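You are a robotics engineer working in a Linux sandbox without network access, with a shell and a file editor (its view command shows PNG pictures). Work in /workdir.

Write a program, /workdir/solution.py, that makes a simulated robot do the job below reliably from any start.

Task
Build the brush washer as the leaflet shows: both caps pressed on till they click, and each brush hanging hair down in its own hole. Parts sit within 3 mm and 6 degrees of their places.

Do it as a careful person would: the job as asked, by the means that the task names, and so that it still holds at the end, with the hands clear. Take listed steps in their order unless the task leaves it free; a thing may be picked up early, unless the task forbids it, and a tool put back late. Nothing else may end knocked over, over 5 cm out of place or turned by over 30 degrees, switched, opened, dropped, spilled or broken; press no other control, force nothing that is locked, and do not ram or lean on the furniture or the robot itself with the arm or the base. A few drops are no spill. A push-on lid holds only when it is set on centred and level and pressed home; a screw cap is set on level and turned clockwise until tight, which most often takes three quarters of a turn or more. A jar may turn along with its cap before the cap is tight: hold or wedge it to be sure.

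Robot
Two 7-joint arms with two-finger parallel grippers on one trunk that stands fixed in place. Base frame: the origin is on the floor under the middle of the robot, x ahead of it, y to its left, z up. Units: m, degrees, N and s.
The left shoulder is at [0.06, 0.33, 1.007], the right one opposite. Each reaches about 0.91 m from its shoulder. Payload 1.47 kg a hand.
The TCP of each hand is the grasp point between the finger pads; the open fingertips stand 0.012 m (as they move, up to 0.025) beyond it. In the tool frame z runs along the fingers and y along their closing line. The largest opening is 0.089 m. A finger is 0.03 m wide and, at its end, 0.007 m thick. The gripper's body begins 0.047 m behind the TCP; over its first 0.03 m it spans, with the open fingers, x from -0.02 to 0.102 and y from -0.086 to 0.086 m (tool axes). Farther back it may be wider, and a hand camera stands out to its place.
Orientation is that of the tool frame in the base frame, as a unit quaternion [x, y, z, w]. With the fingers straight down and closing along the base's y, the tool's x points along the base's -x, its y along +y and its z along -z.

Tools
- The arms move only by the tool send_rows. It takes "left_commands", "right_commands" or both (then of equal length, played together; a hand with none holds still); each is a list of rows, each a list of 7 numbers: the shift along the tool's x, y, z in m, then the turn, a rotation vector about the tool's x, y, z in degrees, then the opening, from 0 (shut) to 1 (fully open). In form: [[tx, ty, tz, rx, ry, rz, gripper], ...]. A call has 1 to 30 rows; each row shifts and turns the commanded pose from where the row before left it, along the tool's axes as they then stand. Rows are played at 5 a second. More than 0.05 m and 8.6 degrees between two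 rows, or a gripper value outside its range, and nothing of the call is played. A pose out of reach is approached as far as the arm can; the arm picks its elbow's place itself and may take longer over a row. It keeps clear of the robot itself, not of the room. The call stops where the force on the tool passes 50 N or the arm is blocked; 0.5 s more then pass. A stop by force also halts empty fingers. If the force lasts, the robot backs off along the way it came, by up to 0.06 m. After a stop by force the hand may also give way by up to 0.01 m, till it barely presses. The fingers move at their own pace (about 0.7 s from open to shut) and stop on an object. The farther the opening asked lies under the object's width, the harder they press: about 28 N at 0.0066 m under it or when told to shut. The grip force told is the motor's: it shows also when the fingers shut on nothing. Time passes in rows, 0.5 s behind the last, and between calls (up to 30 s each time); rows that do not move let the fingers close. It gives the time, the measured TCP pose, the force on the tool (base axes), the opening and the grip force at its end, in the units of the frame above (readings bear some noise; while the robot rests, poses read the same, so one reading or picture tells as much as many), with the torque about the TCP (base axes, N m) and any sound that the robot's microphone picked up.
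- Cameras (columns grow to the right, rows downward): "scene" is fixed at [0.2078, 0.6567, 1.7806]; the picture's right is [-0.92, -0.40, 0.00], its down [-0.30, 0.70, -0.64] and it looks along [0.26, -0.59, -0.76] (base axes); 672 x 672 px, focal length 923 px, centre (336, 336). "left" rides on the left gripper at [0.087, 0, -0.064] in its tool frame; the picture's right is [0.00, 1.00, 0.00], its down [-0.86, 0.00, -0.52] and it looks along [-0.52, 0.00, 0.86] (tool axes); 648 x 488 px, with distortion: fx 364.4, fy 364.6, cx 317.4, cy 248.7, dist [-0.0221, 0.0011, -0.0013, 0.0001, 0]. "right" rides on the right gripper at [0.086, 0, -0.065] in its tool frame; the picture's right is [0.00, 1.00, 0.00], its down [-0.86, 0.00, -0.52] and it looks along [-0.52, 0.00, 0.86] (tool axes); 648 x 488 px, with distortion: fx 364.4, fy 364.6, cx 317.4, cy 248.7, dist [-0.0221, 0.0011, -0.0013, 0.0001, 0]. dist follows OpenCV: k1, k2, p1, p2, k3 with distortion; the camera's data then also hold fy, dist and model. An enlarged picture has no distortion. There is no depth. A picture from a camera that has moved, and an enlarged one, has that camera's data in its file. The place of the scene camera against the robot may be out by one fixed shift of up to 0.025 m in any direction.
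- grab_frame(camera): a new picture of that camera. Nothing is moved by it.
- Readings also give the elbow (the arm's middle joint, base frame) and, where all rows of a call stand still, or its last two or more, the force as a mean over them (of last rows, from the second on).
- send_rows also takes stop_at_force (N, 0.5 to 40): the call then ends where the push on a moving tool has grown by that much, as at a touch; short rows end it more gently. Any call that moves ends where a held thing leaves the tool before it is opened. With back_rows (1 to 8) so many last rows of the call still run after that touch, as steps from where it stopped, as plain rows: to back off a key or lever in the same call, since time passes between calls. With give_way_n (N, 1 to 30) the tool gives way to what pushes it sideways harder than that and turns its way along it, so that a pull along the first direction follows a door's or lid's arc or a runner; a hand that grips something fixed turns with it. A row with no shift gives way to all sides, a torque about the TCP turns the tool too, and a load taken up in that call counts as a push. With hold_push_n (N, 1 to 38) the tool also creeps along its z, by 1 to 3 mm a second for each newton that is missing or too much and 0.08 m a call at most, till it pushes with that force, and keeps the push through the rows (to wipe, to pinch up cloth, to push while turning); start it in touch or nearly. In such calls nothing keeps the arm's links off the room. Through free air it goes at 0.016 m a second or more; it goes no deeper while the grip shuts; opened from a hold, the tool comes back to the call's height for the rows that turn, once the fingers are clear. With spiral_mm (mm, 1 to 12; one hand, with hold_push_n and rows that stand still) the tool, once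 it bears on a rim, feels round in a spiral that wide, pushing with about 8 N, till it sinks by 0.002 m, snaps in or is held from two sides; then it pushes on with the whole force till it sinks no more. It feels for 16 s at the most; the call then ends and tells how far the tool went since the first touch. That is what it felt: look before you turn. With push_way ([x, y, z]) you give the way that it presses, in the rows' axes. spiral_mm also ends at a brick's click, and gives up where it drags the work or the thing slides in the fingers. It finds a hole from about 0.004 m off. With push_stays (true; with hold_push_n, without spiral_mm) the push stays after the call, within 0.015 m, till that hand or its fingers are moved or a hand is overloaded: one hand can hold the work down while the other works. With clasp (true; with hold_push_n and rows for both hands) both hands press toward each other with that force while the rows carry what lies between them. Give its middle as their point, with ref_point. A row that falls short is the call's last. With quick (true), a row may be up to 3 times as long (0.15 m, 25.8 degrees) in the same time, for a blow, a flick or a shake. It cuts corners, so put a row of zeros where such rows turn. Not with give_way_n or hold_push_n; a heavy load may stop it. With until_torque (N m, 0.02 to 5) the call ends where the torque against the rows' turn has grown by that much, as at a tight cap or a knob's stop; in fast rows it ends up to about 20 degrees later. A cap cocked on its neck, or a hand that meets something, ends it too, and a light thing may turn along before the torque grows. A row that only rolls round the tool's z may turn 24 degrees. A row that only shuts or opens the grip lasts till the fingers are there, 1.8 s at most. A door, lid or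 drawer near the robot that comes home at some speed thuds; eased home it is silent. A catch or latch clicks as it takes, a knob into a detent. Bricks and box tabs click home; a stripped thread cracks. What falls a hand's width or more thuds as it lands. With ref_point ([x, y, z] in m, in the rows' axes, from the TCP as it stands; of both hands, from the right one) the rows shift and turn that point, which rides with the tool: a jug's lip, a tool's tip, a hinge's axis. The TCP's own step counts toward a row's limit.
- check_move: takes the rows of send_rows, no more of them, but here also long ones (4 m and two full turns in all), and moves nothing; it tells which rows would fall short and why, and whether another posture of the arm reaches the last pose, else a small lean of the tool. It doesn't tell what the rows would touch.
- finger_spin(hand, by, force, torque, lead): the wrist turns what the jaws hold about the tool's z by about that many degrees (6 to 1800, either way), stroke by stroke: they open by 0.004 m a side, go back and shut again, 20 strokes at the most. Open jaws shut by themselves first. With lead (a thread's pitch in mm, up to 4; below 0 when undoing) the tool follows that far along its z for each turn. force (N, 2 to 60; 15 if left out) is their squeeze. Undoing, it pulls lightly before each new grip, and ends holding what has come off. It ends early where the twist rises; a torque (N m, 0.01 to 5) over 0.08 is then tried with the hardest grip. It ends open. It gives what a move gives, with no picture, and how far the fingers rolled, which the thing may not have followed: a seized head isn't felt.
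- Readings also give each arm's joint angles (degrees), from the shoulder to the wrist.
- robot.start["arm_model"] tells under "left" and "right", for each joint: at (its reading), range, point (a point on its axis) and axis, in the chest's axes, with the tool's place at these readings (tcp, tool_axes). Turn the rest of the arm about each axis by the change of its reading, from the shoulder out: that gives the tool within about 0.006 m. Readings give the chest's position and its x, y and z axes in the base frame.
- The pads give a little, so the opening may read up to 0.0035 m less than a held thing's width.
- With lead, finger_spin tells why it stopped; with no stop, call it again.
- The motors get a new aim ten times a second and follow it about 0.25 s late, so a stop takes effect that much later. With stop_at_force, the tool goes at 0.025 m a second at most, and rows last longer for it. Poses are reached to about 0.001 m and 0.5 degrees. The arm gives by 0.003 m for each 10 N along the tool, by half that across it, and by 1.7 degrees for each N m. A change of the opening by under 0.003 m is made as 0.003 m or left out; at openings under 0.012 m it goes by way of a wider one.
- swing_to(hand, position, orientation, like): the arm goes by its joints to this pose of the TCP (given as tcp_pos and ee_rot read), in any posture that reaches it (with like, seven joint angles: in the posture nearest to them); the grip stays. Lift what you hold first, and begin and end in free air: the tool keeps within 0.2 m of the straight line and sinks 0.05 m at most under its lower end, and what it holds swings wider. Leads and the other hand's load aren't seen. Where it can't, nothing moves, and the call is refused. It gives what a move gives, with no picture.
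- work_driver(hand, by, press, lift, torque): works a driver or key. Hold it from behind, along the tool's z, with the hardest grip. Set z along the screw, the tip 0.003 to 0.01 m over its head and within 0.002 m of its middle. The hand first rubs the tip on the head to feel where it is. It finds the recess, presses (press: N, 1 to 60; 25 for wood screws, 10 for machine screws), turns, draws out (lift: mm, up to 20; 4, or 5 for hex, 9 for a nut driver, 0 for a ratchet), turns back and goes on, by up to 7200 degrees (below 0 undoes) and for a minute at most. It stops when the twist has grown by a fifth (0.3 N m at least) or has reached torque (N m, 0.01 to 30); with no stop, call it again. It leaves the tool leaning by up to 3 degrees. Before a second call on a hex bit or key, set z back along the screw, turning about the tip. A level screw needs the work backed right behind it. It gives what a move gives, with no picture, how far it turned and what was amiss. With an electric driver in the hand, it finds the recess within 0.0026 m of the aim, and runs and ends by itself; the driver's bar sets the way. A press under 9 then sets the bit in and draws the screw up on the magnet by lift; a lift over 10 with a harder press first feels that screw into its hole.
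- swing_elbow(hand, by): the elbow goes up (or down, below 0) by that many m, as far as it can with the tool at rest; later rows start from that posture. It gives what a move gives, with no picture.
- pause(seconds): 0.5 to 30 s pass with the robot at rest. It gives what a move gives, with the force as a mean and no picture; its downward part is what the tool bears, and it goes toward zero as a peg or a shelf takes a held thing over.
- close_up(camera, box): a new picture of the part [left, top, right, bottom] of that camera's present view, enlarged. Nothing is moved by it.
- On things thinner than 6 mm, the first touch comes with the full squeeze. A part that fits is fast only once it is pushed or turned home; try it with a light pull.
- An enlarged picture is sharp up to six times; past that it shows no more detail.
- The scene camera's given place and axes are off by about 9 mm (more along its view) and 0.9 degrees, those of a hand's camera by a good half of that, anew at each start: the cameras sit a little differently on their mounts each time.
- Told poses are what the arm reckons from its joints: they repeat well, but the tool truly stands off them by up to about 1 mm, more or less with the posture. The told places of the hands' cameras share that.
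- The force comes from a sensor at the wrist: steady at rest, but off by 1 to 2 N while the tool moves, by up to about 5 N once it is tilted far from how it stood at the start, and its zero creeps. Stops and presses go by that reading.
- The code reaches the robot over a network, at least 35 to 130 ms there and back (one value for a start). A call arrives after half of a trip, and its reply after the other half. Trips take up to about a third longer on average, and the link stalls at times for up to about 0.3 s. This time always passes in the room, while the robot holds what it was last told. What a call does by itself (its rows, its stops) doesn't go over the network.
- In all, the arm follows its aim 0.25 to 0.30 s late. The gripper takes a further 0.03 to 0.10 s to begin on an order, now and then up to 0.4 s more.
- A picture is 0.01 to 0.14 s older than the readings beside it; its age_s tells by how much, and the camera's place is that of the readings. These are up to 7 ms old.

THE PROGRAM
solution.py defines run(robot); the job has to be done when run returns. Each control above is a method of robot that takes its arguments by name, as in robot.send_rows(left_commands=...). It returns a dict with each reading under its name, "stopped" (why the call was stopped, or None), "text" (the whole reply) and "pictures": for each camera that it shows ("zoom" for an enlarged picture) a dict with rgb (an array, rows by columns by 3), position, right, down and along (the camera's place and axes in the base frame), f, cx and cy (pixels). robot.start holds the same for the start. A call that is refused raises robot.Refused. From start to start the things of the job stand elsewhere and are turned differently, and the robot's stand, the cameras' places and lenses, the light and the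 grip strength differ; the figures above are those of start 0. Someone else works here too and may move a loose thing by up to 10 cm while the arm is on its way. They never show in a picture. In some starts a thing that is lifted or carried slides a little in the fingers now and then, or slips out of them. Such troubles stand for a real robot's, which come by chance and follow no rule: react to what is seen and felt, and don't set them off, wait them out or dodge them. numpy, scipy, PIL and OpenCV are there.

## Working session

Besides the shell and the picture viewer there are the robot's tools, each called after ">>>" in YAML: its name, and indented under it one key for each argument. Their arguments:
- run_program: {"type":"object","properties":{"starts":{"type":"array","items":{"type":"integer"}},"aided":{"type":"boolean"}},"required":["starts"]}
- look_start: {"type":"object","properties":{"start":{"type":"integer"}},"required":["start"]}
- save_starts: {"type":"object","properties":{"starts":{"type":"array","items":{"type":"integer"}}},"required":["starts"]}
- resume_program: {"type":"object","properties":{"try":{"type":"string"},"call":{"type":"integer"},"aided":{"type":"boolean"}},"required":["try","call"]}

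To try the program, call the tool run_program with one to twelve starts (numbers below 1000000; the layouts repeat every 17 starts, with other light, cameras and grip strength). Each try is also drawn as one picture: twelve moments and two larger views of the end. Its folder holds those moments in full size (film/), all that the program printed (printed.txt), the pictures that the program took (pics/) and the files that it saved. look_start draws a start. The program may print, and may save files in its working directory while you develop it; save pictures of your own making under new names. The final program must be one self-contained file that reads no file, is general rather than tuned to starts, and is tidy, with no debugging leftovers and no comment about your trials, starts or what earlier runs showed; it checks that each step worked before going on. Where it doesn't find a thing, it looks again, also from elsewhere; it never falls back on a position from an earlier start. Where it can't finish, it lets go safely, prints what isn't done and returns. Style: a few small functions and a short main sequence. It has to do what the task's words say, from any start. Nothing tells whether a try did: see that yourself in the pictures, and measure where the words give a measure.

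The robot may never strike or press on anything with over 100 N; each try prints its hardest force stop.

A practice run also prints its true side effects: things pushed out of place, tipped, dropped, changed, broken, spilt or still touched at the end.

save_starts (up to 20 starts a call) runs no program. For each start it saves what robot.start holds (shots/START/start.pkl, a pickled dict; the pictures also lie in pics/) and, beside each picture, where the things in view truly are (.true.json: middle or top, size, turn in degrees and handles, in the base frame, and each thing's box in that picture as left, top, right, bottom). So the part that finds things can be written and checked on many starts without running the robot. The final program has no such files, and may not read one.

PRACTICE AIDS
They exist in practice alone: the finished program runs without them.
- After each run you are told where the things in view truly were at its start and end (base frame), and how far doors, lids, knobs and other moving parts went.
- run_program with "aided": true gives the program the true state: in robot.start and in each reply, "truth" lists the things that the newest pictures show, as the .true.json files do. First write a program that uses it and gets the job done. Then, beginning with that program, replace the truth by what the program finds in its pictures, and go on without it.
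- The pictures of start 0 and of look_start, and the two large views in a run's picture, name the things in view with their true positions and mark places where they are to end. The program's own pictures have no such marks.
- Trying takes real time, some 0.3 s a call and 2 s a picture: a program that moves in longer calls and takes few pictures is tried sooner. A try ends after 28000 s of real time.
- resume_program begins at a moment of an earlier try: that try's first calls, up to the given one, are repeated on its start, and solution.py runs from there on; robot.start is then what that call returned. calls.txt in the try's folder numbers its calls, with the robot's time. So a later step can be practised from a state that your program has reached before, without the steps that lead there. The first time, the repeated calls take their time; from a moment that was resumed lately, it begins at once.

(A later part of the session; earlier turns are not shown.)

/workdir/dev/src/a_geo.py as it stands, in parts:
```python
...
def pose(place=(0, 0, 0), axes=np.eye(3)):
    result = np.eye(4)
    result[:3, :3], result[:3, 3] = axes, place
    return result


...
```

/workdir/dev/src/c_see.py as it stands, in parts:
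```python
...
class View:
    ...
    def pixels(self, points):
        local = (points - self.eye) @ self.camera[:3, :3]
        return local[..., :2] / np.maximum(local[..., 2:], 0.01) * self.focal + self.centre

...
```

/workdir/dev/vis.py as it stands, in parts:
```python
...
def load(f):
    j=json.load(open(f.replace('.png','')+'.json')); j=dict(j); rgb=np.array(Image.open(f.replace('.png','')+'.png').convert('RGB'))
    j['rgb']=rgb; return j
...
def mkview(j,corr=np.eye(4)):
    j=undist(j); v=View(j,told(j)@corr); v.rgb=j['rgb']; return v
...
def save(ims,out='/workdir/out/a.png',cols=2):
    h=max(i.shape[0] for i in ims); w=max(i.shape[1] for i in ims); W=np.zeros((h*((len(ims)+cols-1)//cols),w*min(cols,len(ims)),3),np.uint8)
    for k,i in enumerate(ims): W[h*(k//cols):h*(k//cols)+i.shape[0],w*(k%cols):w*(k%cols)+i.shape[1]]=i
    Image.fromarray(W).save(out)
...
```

```bash
cd /workdir; cat dev/vis.py dev/lib0.py dev/e7.py dev/truth.py dev/e6.py
```

```text
import json,sys,pickle,time,glob
for f in sorted(glob.glob('/workdir/dev/src/*.py')): exec(compile(open(f).read(),f,'exec'))
np.set_printoptions(precision=4,suppress=True,linewidth=200)
from PIL import Image
def load(f):
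    j=json.load(open(f.replace('.png','')+'.json')); j=dict(j); rgb=np.array(Image.open(f.replace('.png','')+'.png').convert('RGB'))
    j['rgb']=rgb; return j
def undist(j):
    if 'dist' in j:
        K=np.array([[j['f'],0,j['cx']],[0,j['fy'],j['cy']],[0,0,1]]); K2=K.copy(); K2[1,1]=j['f']
        j=dict(j,rgb=cv2.undistort(j['rgb'],K,np.array(j['dist']),None,K2)); del j['dist']
    return j
def told(j):
    R=np.column_stack([j['right'],j['down'],j['along']]); U,_,V=np.linalg.svd(R); return pose(j['position'],U@V)
def mkview(j,corr=np.eye(4)):
    j=undist(j); v=View(j,told(j)@corr); v.rgb=j['rgb']; return v
def draw(view,bodies,others=(),s=2,gain=None,spacing=7):
    im=view.rgb.astype(np.float32); im=255*(im/max(np.percentile(im,98),1)).clip(0,1)**.7
    im=cv2.resize(im.astype(np.uint8),None,fx=s,fy=s,interpolation=cv2.INTER_CUBIC)
    for b in bodies:
        P,T=outline(b,view,[o for o in [*bodies,*others] if o is not b],spacing)
        if len(P)==0: continue
        P=put(b.pose,P); n,g,w=match(view,P,T@b.pose[:3,:3].T,2)
        for p,k in zip((view.pixels(P)+.5)*s-.5,w): cv2.circle(im,tuple((p*16).astype(int).tolist()),int(10*s),(int(255*(1-k)),int(255*k),0),-1,cv2.LINE_AA,4)
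    return im
def save(ims,out='/workdir/out/a.png',cols=2):
    h=max(i.shape[0] for i in ims); w=max(i.shape[1] for i in ims); W=np.zeros((h*((len(ims)+cols-1)//cols),w*min(cols,len(ims)),3),np.uint8)
    for k,i in enumerate(ims): W[h*(k//cols):h*(k//cols)+i.shape[0],w*(k%cols):w*(k%cols)+i.shape[1]]=i
    Image.fromarray(W).save(out)
def desc(p): return (p[:3,3]*1000).round(2), angles(p).round(2)
import numpy as np, pickle, time
from scipy.spatial.transform import Rotation as Rot
np.set_printoptions(precision=4,suppress=True,linewidth=200)
UP=np.array([0,0,1.])
SH={'left':np.array([.06,.33,1.007]),'right':np.array([.06,-.33,1.007])}
def tool(az,tilt):
    a,t=np.radians(az),np.radians(tilt); h=np.array([np.cos(a),np.sin(a),0])
    z=h*np.sin(t)-UP*np.cos(t); x=h*np.cos(t)+UP*np.sin(t)
    return np.column_stack([x,np.cross(z,x),z])
def azim(h,p): return np.degrees(np.arctan2(p[1]-SH[h][1],p[0]-SH[h][0]))
VERB=False
class Arm:
    def __init__(s,robot,h,st):
        s.r=robot; s.h=h; s.st=st; s.cp=s.p; s.cR=s.R; s.g=min(1,st['last'][h+'_grip_width']/0.0888)
        if st['last'][h+'_finger_force']>5: s.g=0
    def get(s,k): return s.st['last'][s.h+'_'+k]
    @property
    def p(s): return np.array(s.get('tcp_pos'))
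    @property
    def R(s): return Rot.from_quat(s.get('ee_rot')).as_matrix()
    def send(s,rows,tag='',**kw):
        rows=[[float(v) for v in r] for r in rows]
        for i in range(0,len(rows),30):
            r=s.st['last']=s.r.send_rows(**{s.h+'_commands':rows[i:i+30]},**kw)
            if r['stopped']: break
        extra=[l for l in r['text'].split('\n') if not l.startswith(("left_","right_","chest","clock","truth")) and 'joints allow' not in l]
        print(f"{r['clock']:.1f}",tag,s.h,s.p,'F',s.get('force'),'T',s.get('wrist_torque'),'w',s.get('grip_width'),s.get('finger_force'),'q',np.round(s.get('joint angles')).astype(int).tolist() if VERB else '',extra,end='' if tag=='go' else '\n')
        return r
    def rows(s,p,R=None,step=0.04,p0=None,R0=None):
        p0=s.cp; R0=s.cR
        R=R0 if R is None else R
        rv=Rot.from_matrix(R0.T@R).as_rotvec(degrees=True)
        n=int(max(1,np.ceil(np.linalg.norm(p-p0)/step),np.ceil(np.linalg.norm(rv)/8)))
        rows=[];Rc=R0
        for i in range(n):
            rows.append([*(Rc.T@(p-p0)/n),*(rv/n),s.g]); Rc=Rc@Rot.from_rotvec(rv/n,degrees=True).as_matrix()
        return rows
    def go(s,p,R=None,step=0.04,**kw):
        p=np.array(p,float); R=s.cR if R is None else R
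        r=s.send(s.rows(p,R,step),'go',**kw)
        if r['stopped']:
            d=(p-s.cp)/np.linalg.norm(p-s.cp); s.cp=s.cp+d*(d@(s.p-s.cp))
        else: s.cp=p; s.cR=R
        print('   err',((s.p-p)*1e3).round(1),'deg',Rot.from_matrix(s.R@R.T).as_rotvec(degrees=True).round(2))
        return r
    def by(s,d,**kw): return s.go(s.cp+np.array(d),**kw)
    def grip(s,w):
        s.g=min(1,max(0,w/0.0888)); return s.send([[0]*6+[s.g]],'grip')
    def flip(s):
        m=s.r.start['arm_model'][s.h]
        sg=-np.sign(s.get('joint angles')[6])*np.sign(np.dot(m['axis'][6],m['tool_axes'][2]))
        s.send([[0,0,0,0,0,sg*22.5,s.g]]*8,'flip'); s.cR=s.cR@np.diag([-1.,-1,1])
    def pic(s):
        r=s.r.grab_frame(camera=s.h); s.cam=r['pictures'][s.h]; s.st['truth']=r.get('truth'); return s.cam
    def zoom(s,P,k=6):
        c=s.cam; v=np.array(P)-c['position']; z=v@c['along']
        u,w=c['cx']+c['f']*(v@c['right'])/z,c['cy']+c['f']*(v@c['down'])/z
        a,b=324/k,244/k; u=np.clip(u,a,648-a); w=np.clip(w,b,488-b)
        return s.r.close_up(camera=s.h,box=[int(u-a),int(w-b),int(u-a)+int(2*a),int(w-b)+int(2*b)])['pictures']['zoom']
def things(tr,name): return [t for t in tr if t['name']==name]
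def show(tr,*names):
    for t in tr:
        if t['name'] in names: print('   TRUE',t['name'],t['centre'],t.get('yaw'),t.get('tilt'),t.get('foot_top_z'))
def run(robot):
    global VERB; VERB=True
    st={'last':robot.start}; L=Arm(robot,'left',st); R=Arm(robot,'right',st); data=[]
    def swing(A,p,T,like):
        r=st['last']=robot.swing_to(hand=A.h,position=[float(v) for v in p],orientation=[float(v) for v in Rot.from_matrix(T).as_quat()],like=like)
        A.cp=np.array(p); A.cR=T; print('swing',r['clock'],A.get('joint angles'),A.get('elbow'),r['stopped'])
    def snap(A,tag,box=(0,0,648,488)):
        st['last']=robot.pause(seconds=.5); r=robot.close_up(camera=A.h,box=list(box))
        data.append(dict(tag=tag,hand=A.h,pic=r['pictures']['zoom'],L=(L.p,L.R,L.get('grip_width')),R=(R.p,R.R,R.get('grip_width')),truth=r['truth']))
    for A,s in ((L,1),(R,-1)): swing(A,[.42,.45*s,1.1],tool(0,31),[-126.3,73.8,137.7,137.3,-55.3,77.9,24.9])
    for A,s in ((L,1),(R,-1)):
        A.go([.5,.15*s,1.15],tool(0,31)); snap(A,'high')
        b=np.array([t for t in data[-1]['truth'] if t['name']=='washer base'][0]['centre'])
        A.go([b[0]-.06,b[1]+.24*s,1.03],tool(0,31)); snap(A,'tray')
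        A.go([.42,.45*s,1.1],tool(0,31))
    if abs(b[0]-.64)<.002:
        L.go([.62,.05,1.03],tool(0,50)); R.go([.52,-.25,1.15],tool(90,110)); L.grip(.02); snap(R,'side'); L.grip(.0888); snap(R,'side')
        L.go([.62,.05,1.08],tool(0,50)@Rot.from_rotvec([0,0,90],degrees=True).as_matrix()); snap(R,'side'); L.grip(.03); snap(R,'side')
        r=robot.check_move(left_commands=[[0,0,.1,0,0,0,1],[0,0,.3,0,0,0,1]]); print(r)
    pickle.dump(data,open('data.pkl','wb'))
import json,pickle,numpy as np
def truth(i):
    th={}
    for c in ['scene','left','right']:
        for t in json.load(open(f'/workdir/shots/{i%17}/pics/000_{c}.true.json'))['things']:
            th[(t['name'],tuple(t['centre']))]=t
    out={}
    for (n,c),t in sorted(th.items()): out.setdefault(n,[]).append(t)
    return out
import cv2
class K:
    def __init__(s,m):
        s.at=np.radians(m['at']); s.pt=np.array(m['point'])+[0,0,1.007]; s.ax=np.array(m['axis']); s.ax/=np.linalg.norm(s.ax,axis=1)[:,None]
        s.lim=np.radians(m['range']); s.T=np.eye(4); s.T[:3,:3]=np.array(m['tool_axes']).T; s.T[:3,3]=np.array(m['tcp'])+[0,0,1.007]
    def fk(s,q):
        R=np.eye(3); t=np.zeros(3); P=[];A=[]
        for i in range(7):
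            P.append(R@s.pt[i]+t); A.append(R@s.ax[i])
            Ri=cv2.Rodrigues(s.ax[i]*(q[i]-s.at[i]))[0]; t=t+R@(s.pt[i]-Ri@s.pt[i]); R=R@Ri
        p=R@s.T[:3,3]+t; P=np.array(P);A=np.array(A)
        return p,R@s.T[:3,:3],np.vstack([np.cross(A,p-P).T,A.T*.3]),P
    def ik(s,p,R,q,n=100):
        q=np.radians(q)
        for i in range(n):
            p1,R1,J,P=s.fk(q); e=np.r_[p-p1,.3*cv2.Rodrigues(R@R1.T)[0].ravel()]
            if np.linalg.norm(e)<1e-5: return np.degrees(q)
            dq=J.T@np.linalg.solve(J@J.T+1e-4*np.eye(6),e); q=np.clip(q+dq*min(1,.2/abs(dq).max()),*s.lim.T)
def run(robot):
    global VERB; VERB=True
    st={'last':robot.start}; 
    st['last']=robot.pause(seconds=.5)
    L=Arm(robot,'left',st); R=Arm(robot,'right',st)
    tr=robot.grab_frame(camera='scene')['truth']
    c=lambda n,i=0:np.array(things(tr,n)[i]['centre'])
    def tell(*n):
        r=robot.grab_frame(camera='scene'); show(r['truth'],*n); return r['truth']
    def swing(A,p,T,like):
        q=K(robot.start['arm_model'][A.h]).ik(np.array(p),T,like)
        r=st['last']=robot.swing_to(hand=A.h,position=[float(v) for v in p],orientation=[float(v) for v in Rot.from_matrix(T).as_quat()],like=[float(v) for v in q])
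        A.cp=np.array(p); A.cR=T; print('swing',r['clock'],q.round(),A.get('joint angles'),A.get('elbow'),r['stopped'])
    base=c('washer base'); a=np.radians(things(tr,'washer base')[0]['yaw']); bx=np.array([np.cos(a),np.sin(a),0]); by=np.cross(UP,bx)
    base[2]=0; mid=base+.036*by
    R.go([.46,-.36,1.07],tool(0,36)); L.go([.46,.3,1.07],tool(0,36))
    swing(R,[.46,-.36,1.07],tool(0,36),[-70,60,85,140,-90,70,45]); swing(L,[.46,.3,1.07],tool(0,36),[-70,60,85,140,-90,70,45])
    z=robot.close_up(camera='left',box=[0,0,648,488])['pictures']['zoom']; print({k:v for k,v in z.items() if k!='rgb'},z['rgb'].shape)
    z=robot.close_up(camera='left',box=[0,0,200,200])['pictures']['zoom']; print({k:v for k,v in z.items() if k!='rgb'},z['rgb'].shape)
    z=L.pic(); print({k:v for k,v in z.items() if k!='rgb'})
    P=c('post cap',0); T=tool(-25,31); corner=T@np.array([-.011,0,.023])
    g=P*[1,1,0]+[0,0,0.7695]-corner
    L.go([g[0],g[1],1.0],T); L.grip(.035); L.go(g+[0,0,.02],T); L.go(g,T,step=.01,stop_at_force=6); L.grip(0); off=L.R.T@(P-L.p); L.by([0,0,.03])
    L.go([g[0],g[1],1.0],T); T=tool(-35,31)
    tr2=tell('washer post','brush rail'); t=things(tr2,'brush rail')[0]; a=np.radians(t['yaw']); tip=np.array(t['centre'])*[1,1,0]-.095*np.array([np.cos(a),np.sin(a),0])
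    L.go(tip+[0,0,.97]-T@off-.03*T[:,0]*[1,1,0],T); L.pic(); L.zoom(tip+[0,0,.935],5)
    L.go(tip+[0,0,.946]-T@off,T); L.pic(); L.zoom(tip+[0,0,.935],5)
    L.go(tip+[0,0,.925]-T@off,T,step=.003,stop_at_force=3); print('cap z',L.p+L.R@off); tell('post cap')
    r=L.send([[0]*7]*5,'spiral',hold_push_n=12,spiral_mm=4,push_way=[float(v) for v in L.cR.T@-UP]); print('cap z',L.p+L.R@off); tell('post cap','brush rail')
    L.cp=L.p
    if (L.p+L.R@off)[2]<.937:
      for k in range(14):
        r=L.by([0,0,-.003]); print('cap z',L.p+L.R@off)
        if 'click' in r['text']: break
    tell('post cap','washer post','brush rail','washer base')
    L.go(L.p+[0,0,.001]); L.grip(.035); L.by([0,0,.06]); tell('post cap','washer post','brush rail','washer base')
    L.go([.58,.2,1.02],tool(-70,70))
    P=c('orange brush'); a=np.radians(things(tr,'orange brush')[0]['yaw']+90); d=np.array([np.cos(a),np.sin(a),0])
    T=tool(np.degrees(a)-180,-20); g=P-.049*d-T@[0,0,.0135]
    R.go([g[0],g[1],1.0],tool(-45,10)); R.go(g+[0,0,.15],T); R.grip(.03); R.pic(); R.go(g+[0,0,.03]); R.pic(); R.go(g,step=.01,stop_at_force=5); R.grip(0); off=R.R.T@(P-R.p); R.by([0,0,.03]); R.pic(); tell('orange brush')
    R.go([g[0]-.03,g[1],1.05]); T=tool(20,70)
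    t=things(tell('brush rail'),'brush rail')[0]; a=np.radians(t['yaw']); hole=np.array(t['centre'])*[1,1,0]-.048*np.array([np.cos(a),np.sin(a),0])
    R.go(hole+[0,-.15,1.03]-T@off,T); R.go(hole+[0,0,1.025]-T@off,T); R.pic(); R.zoom(hole+[0,0,.923],4); L.pic(); L.zoom(hole+[0,0,.99],1.6); tell('orange brush')
    R.go(hole+[0,0,.897]-T@off,T,step=.01,stop_at_force=4); R.pic(); L.zoom(hole+[0,0,.93],1.6); tell('orange brush','brush rail')
    R.grip(.03); R.by(-.05*T[:,2]); R.pic(); L.zoom(hole+[0,0,.93],1.6); tell('orange brush','brush rail')
```

```bash
cd /workdir; cat > dev/t3.py <<'E'
exec(open('/workdir/dev/vis.py').read())
D=pickle.load(open('runs/012_start5/data.pkl','rb'))
for d in D: print(d['tag'],d['hand'],d['L'][0],d['L'][2],d['R'][0])
save([d['pic']['rgb'] for d in D[:4]],'out/a.png',2)
save([d['pic']['rgb'] for d in D[4:]],'out/b.png',2)
for t in D[0]['truth']: print(t)
E
python3 dev/t3.py
```

```text
high left [0.4995 0.1512 1.1509] 0.0887 [ 0.42   -0.4501  1.1002]
tray left [0.5802 0.103  1.0306] 0.0887 [ 0.4199 -0.4501  1.1002]
high right [0.421  0.4493 1.1   ] 0.0887 [ 0.5003 -0.1512  1.15  ]
tray right [0.4209 0.4494 1.1001] 0.0887 [ 0.5797 -0.3782  1.0305]
side right [0.6199 0.0506 1.0298] 0.0196 [ 0.5213 -0.2497  1.1496]
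side right [0.6205 0.0503 1.0299] 0.0887 [ 0.5213 -0.2497  1.1496]
side right [0.6203 0.05   1.0797] 0.0887 [ 0.5213 -0.2497  1.1496]
side right [0.6203 0.05   1.0797] 0.0296 [ 0.5213 -0.2497  1.1496]
{'name': 'washer base', 'centre': [0.64, -0.137, 0.774], 'size': [0.24, 0.136, 0.028], 'yaw': -83.0, 'tilt': 0, 'foot_top_z': [0.76, 0.788]}
{'name': 'rinsing pot', 'centre': [0.592, 0.205, 0.792], 'size': [0.058, 0.058, 0.056], 'yaw': -87.0, 'tilt': 0, 'foot_top_z': [0.764, 0.82]}
{'name': 'pot sieve', 'centre': [0.596, 0.115, 0.801], 'size': [0.049, 0.048, 0.074], 'yaw': -87.0, 'tilt': 0, 'foot_top_z': [0.764, 0.838]}
{'name': 'washer post', 'centre': [0.682, 0.214, 0.845], 'size': [0.014, 0.014, 0.159], 'yaw': -87.0, 'tilt': 0, 'foot_top_z': [0.766, 0.925]}
{'name': 'washer post', 'centre': [0.685, 0.154, 0.845], 'size': [0.014, 0.014, 0.159], 'yaw': -87.0, 'tilt': 0, 'foot_top_z': [0.766, 0.925]}
{'name': 'brush rail', 'centre': [0.711, -0.422, 0.769], 'size': [0.216, 0.03, 0.01], 'yaw': -91.0, 'tilt': 0, 'foot_top_z': [0.764, 0.774]}
{'name': 'orange brush', 'centre': [0.621, -0.423, 0.778], 'size': [0.021, 0.02, 0.174], 'yaw': -1.0, 'tilt': 90, 'foot_top_z': [0.767, 0.789]}
{'name': 'teal brush', 'centre': [0.665, -0.423, 0.778], 'size': [0.021, 0.02, 0.174], 'yaw': -1.0, 'tilt': 90, 'foot_top_z': [0.767, 0.789]}
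{'name': 'pink brush', 'centre': [0.577, -0.422, 0.778], 'size': [0.021, 0.02, 0.174], 'yaw': -1.0, 'tilt': 90, 'foot_top_z': [0.767, 0.789]}
{'name': 'post cap', 'centre': [0.688, 0.064, 0.772], 'size': [0.02, 0.02, 0.016], 'yaw': -87.0, 'tilt': 0, 'foot_top_z': [0.764, 0.78]}
{'name': 'post cap', 'centre': [0.634, 0.062, 0.772], 'size': [0.02, 0.02, 0.016], 'yaw': -87.0, 'tilt': 0, 'foot_top_z': [0.764, 0.78]}
{'name': 'hanging part tray', 'centre': [0.646, -0.421, 0.768], 'size': [0.24, 0.2, 0.017], 'yaw': -91.0, 'tilt': 0, 'foot_top_z': [0.76, 0.777]}
{'name': 'washer part tray', 'centre': [0.63, 0.142, 0.77], 'size': [0.24, 0.2, 0.02], 'yaw': -87.0, 'tilt': 0, 'foot_top_z': [0.76, 0.78]}
```

View /workdir/out/a.png

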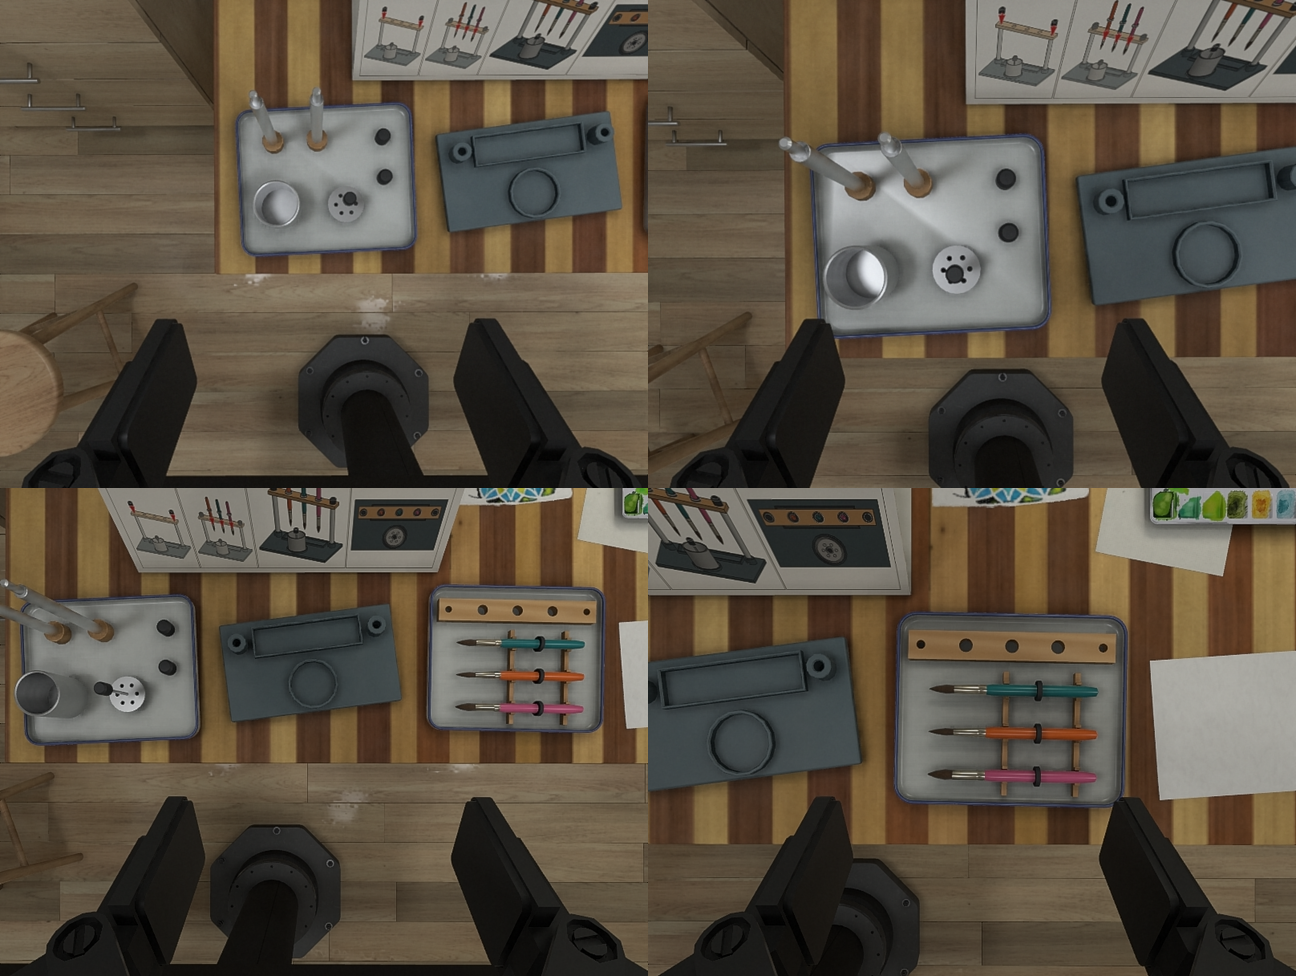

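View /workdir/out/b.png

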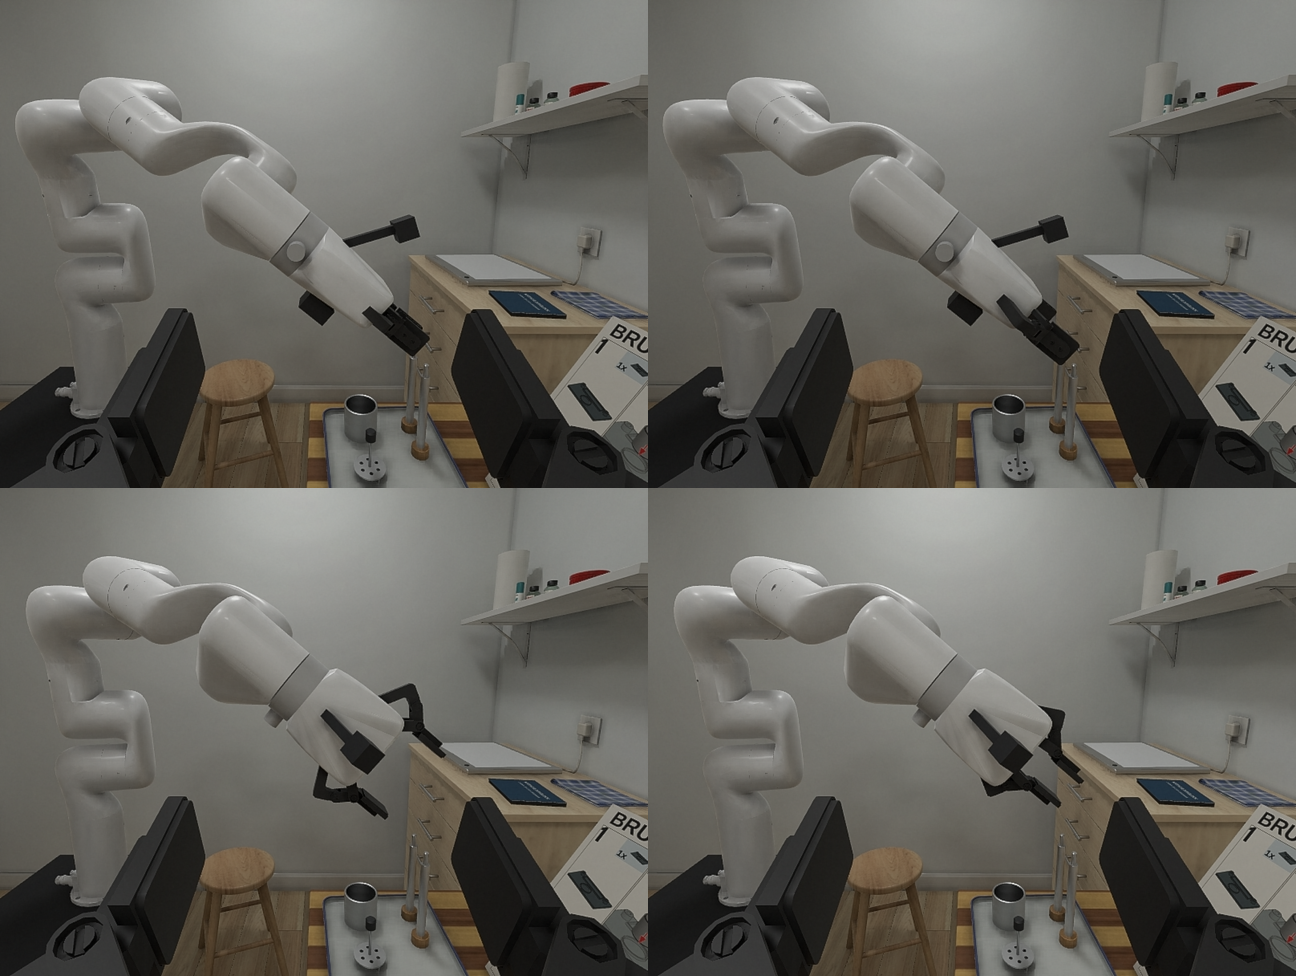

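```bash
cd /workdir; cat > dev/t3.py <<'E'
exec(open('/workdir/dev/vis.py').read())
D=pickle.load(open('runs/012_start5/data.pkl','rb'))
ims=[]
for d,ax in zip(D[4:],(0,0,1,1)):
    v=mkview(d['pic']); T=pose(d['L'][0],d['L'][1]); s=3
    im=cv2.resize((255*(v.rgb/200.).clip(0,1)**.6).astype(np.uint8),None,fx=s,fy=s,interpolation=cv2.INTER_CUBIC)
    def P(a,z):
        p=np.zeros(3); p[ax]=a; p[2]=z; return tuple(((v.pixels(put(T,p*MM))+.5)*s).astype(int).tolist())
    for a in range(-100,101,20): cv2.line(im,P(a,-260),P(a,40),(255,0,0) if a==0 else (0,160,0),1); cv2.putText(im,str(a),P(a,45),0,.4,(255,255,0))
    for z in range(-260,41,20): cv2.line(im,P(-100,z),P(100,z),(255,0,0) if z==0 else (0,160,0),1); cv2.putText(im,str(z),P(105,z),0,.4,(255,255,0))
    ims.append(im[250:1250,500:1500])
save(ims[:2],'out/a.png',2); save(ims[2:],'out/b.png',2)
E
python3 dev/t3.py
```

```text
(no output)
```

View /workdir/out/a.png

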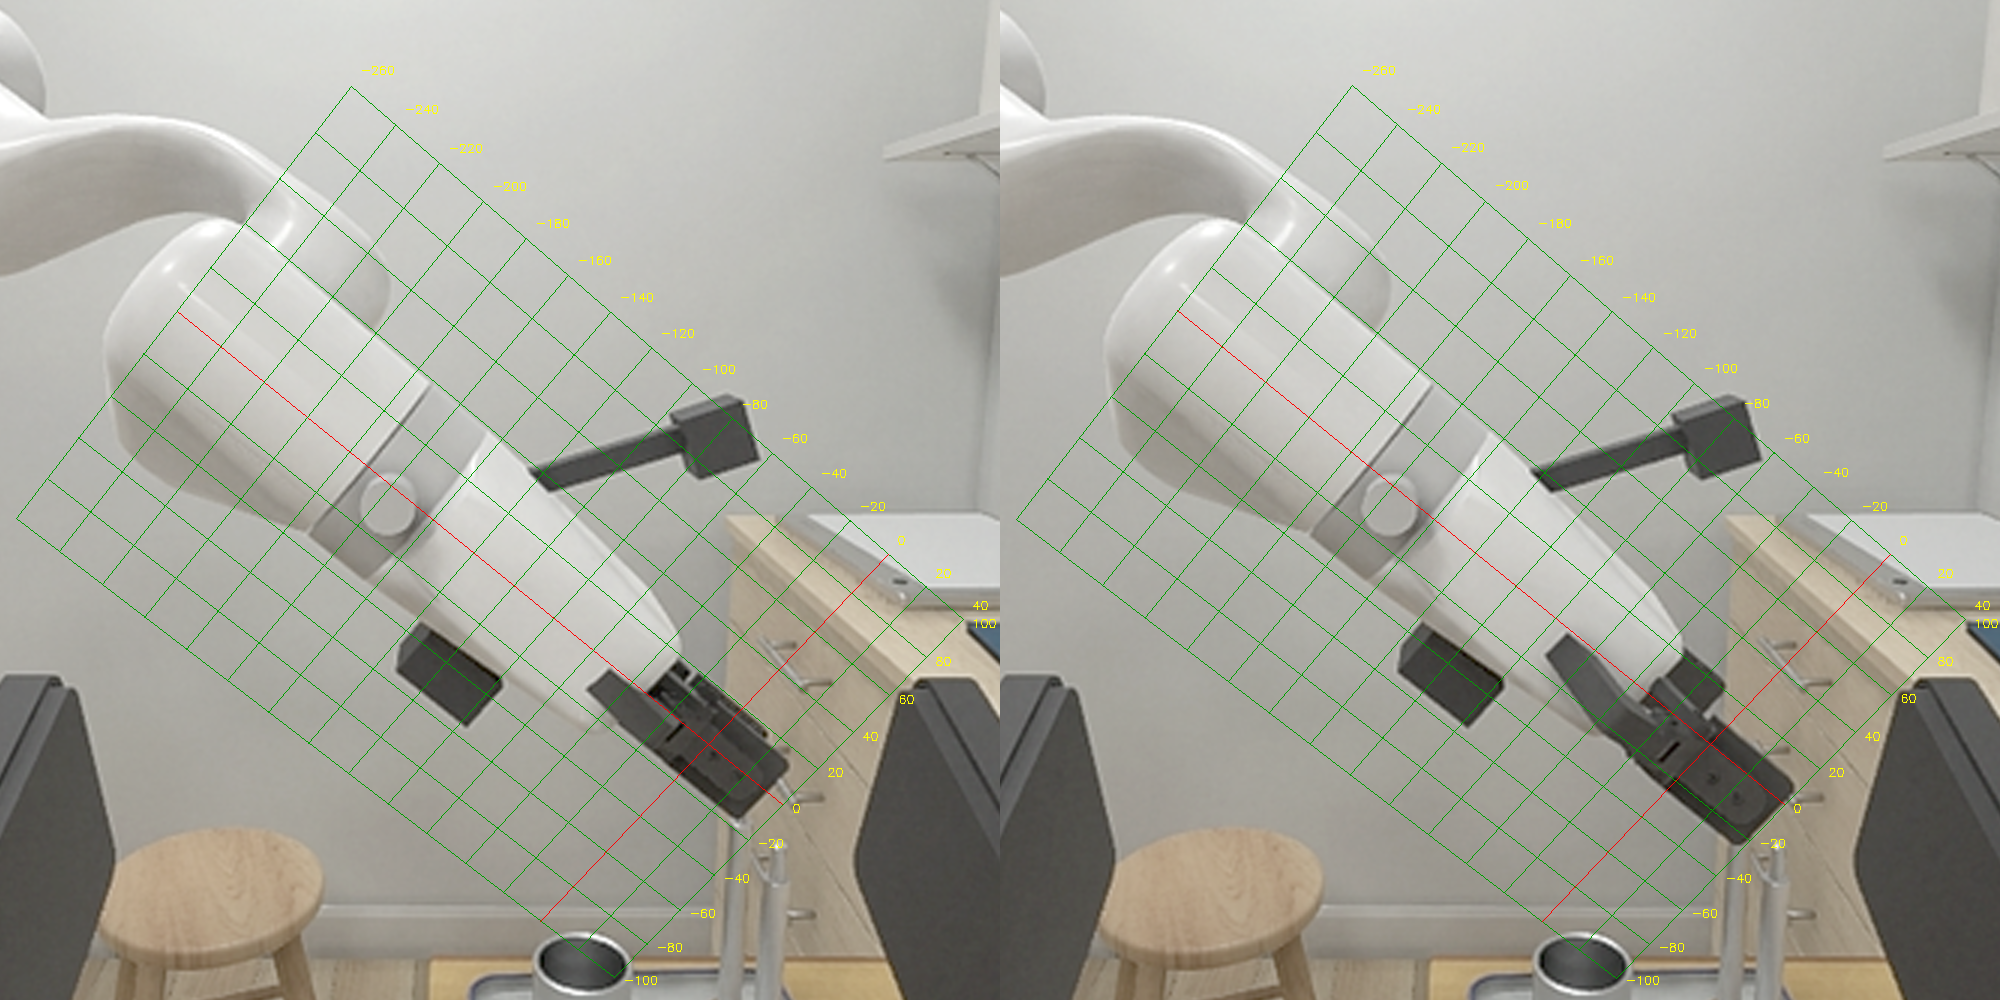

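View /workdir/out/b.png

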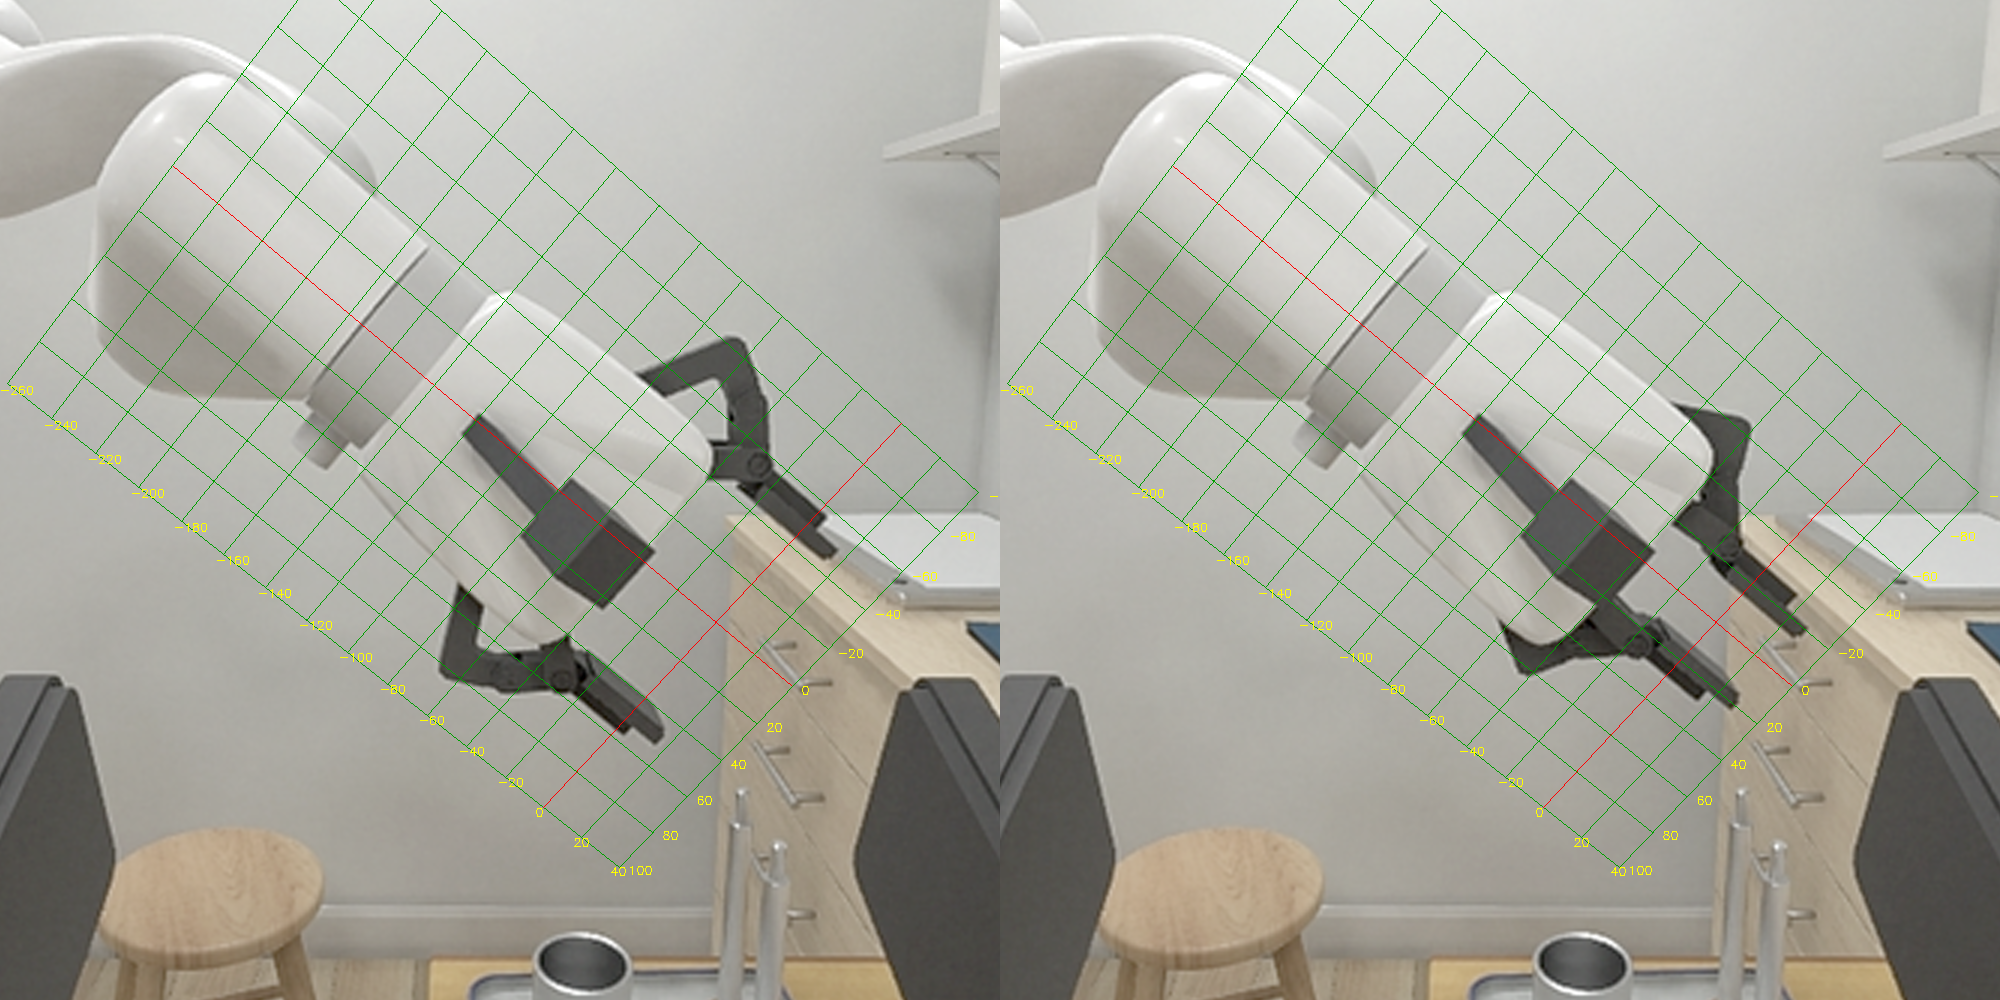

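```bash
cd /workdir; cat > dev/t3.py <<'E'
exec(open('/workdir/dev/vis.py').read())
ims=[];i2=[]
for s in (0,1,2,3,4,6,7,8,9,10,12,13):
    try: D=pickle.load(open(f'runs/012_start{s}/data.pkl','rb'))
    except Exception: D=pickle.load(open(f'runs/012_start5/data.pkl','rb'))
    ims.append(D[2]['pic']['rgb'][:360]); i2.append(D[1]['pic']['rgb'][:360])
save(ims,'out/a.png',3); save(i2,'out/b.png',3)
E
python3 dev/t3.py
```

```text
(no output)
```

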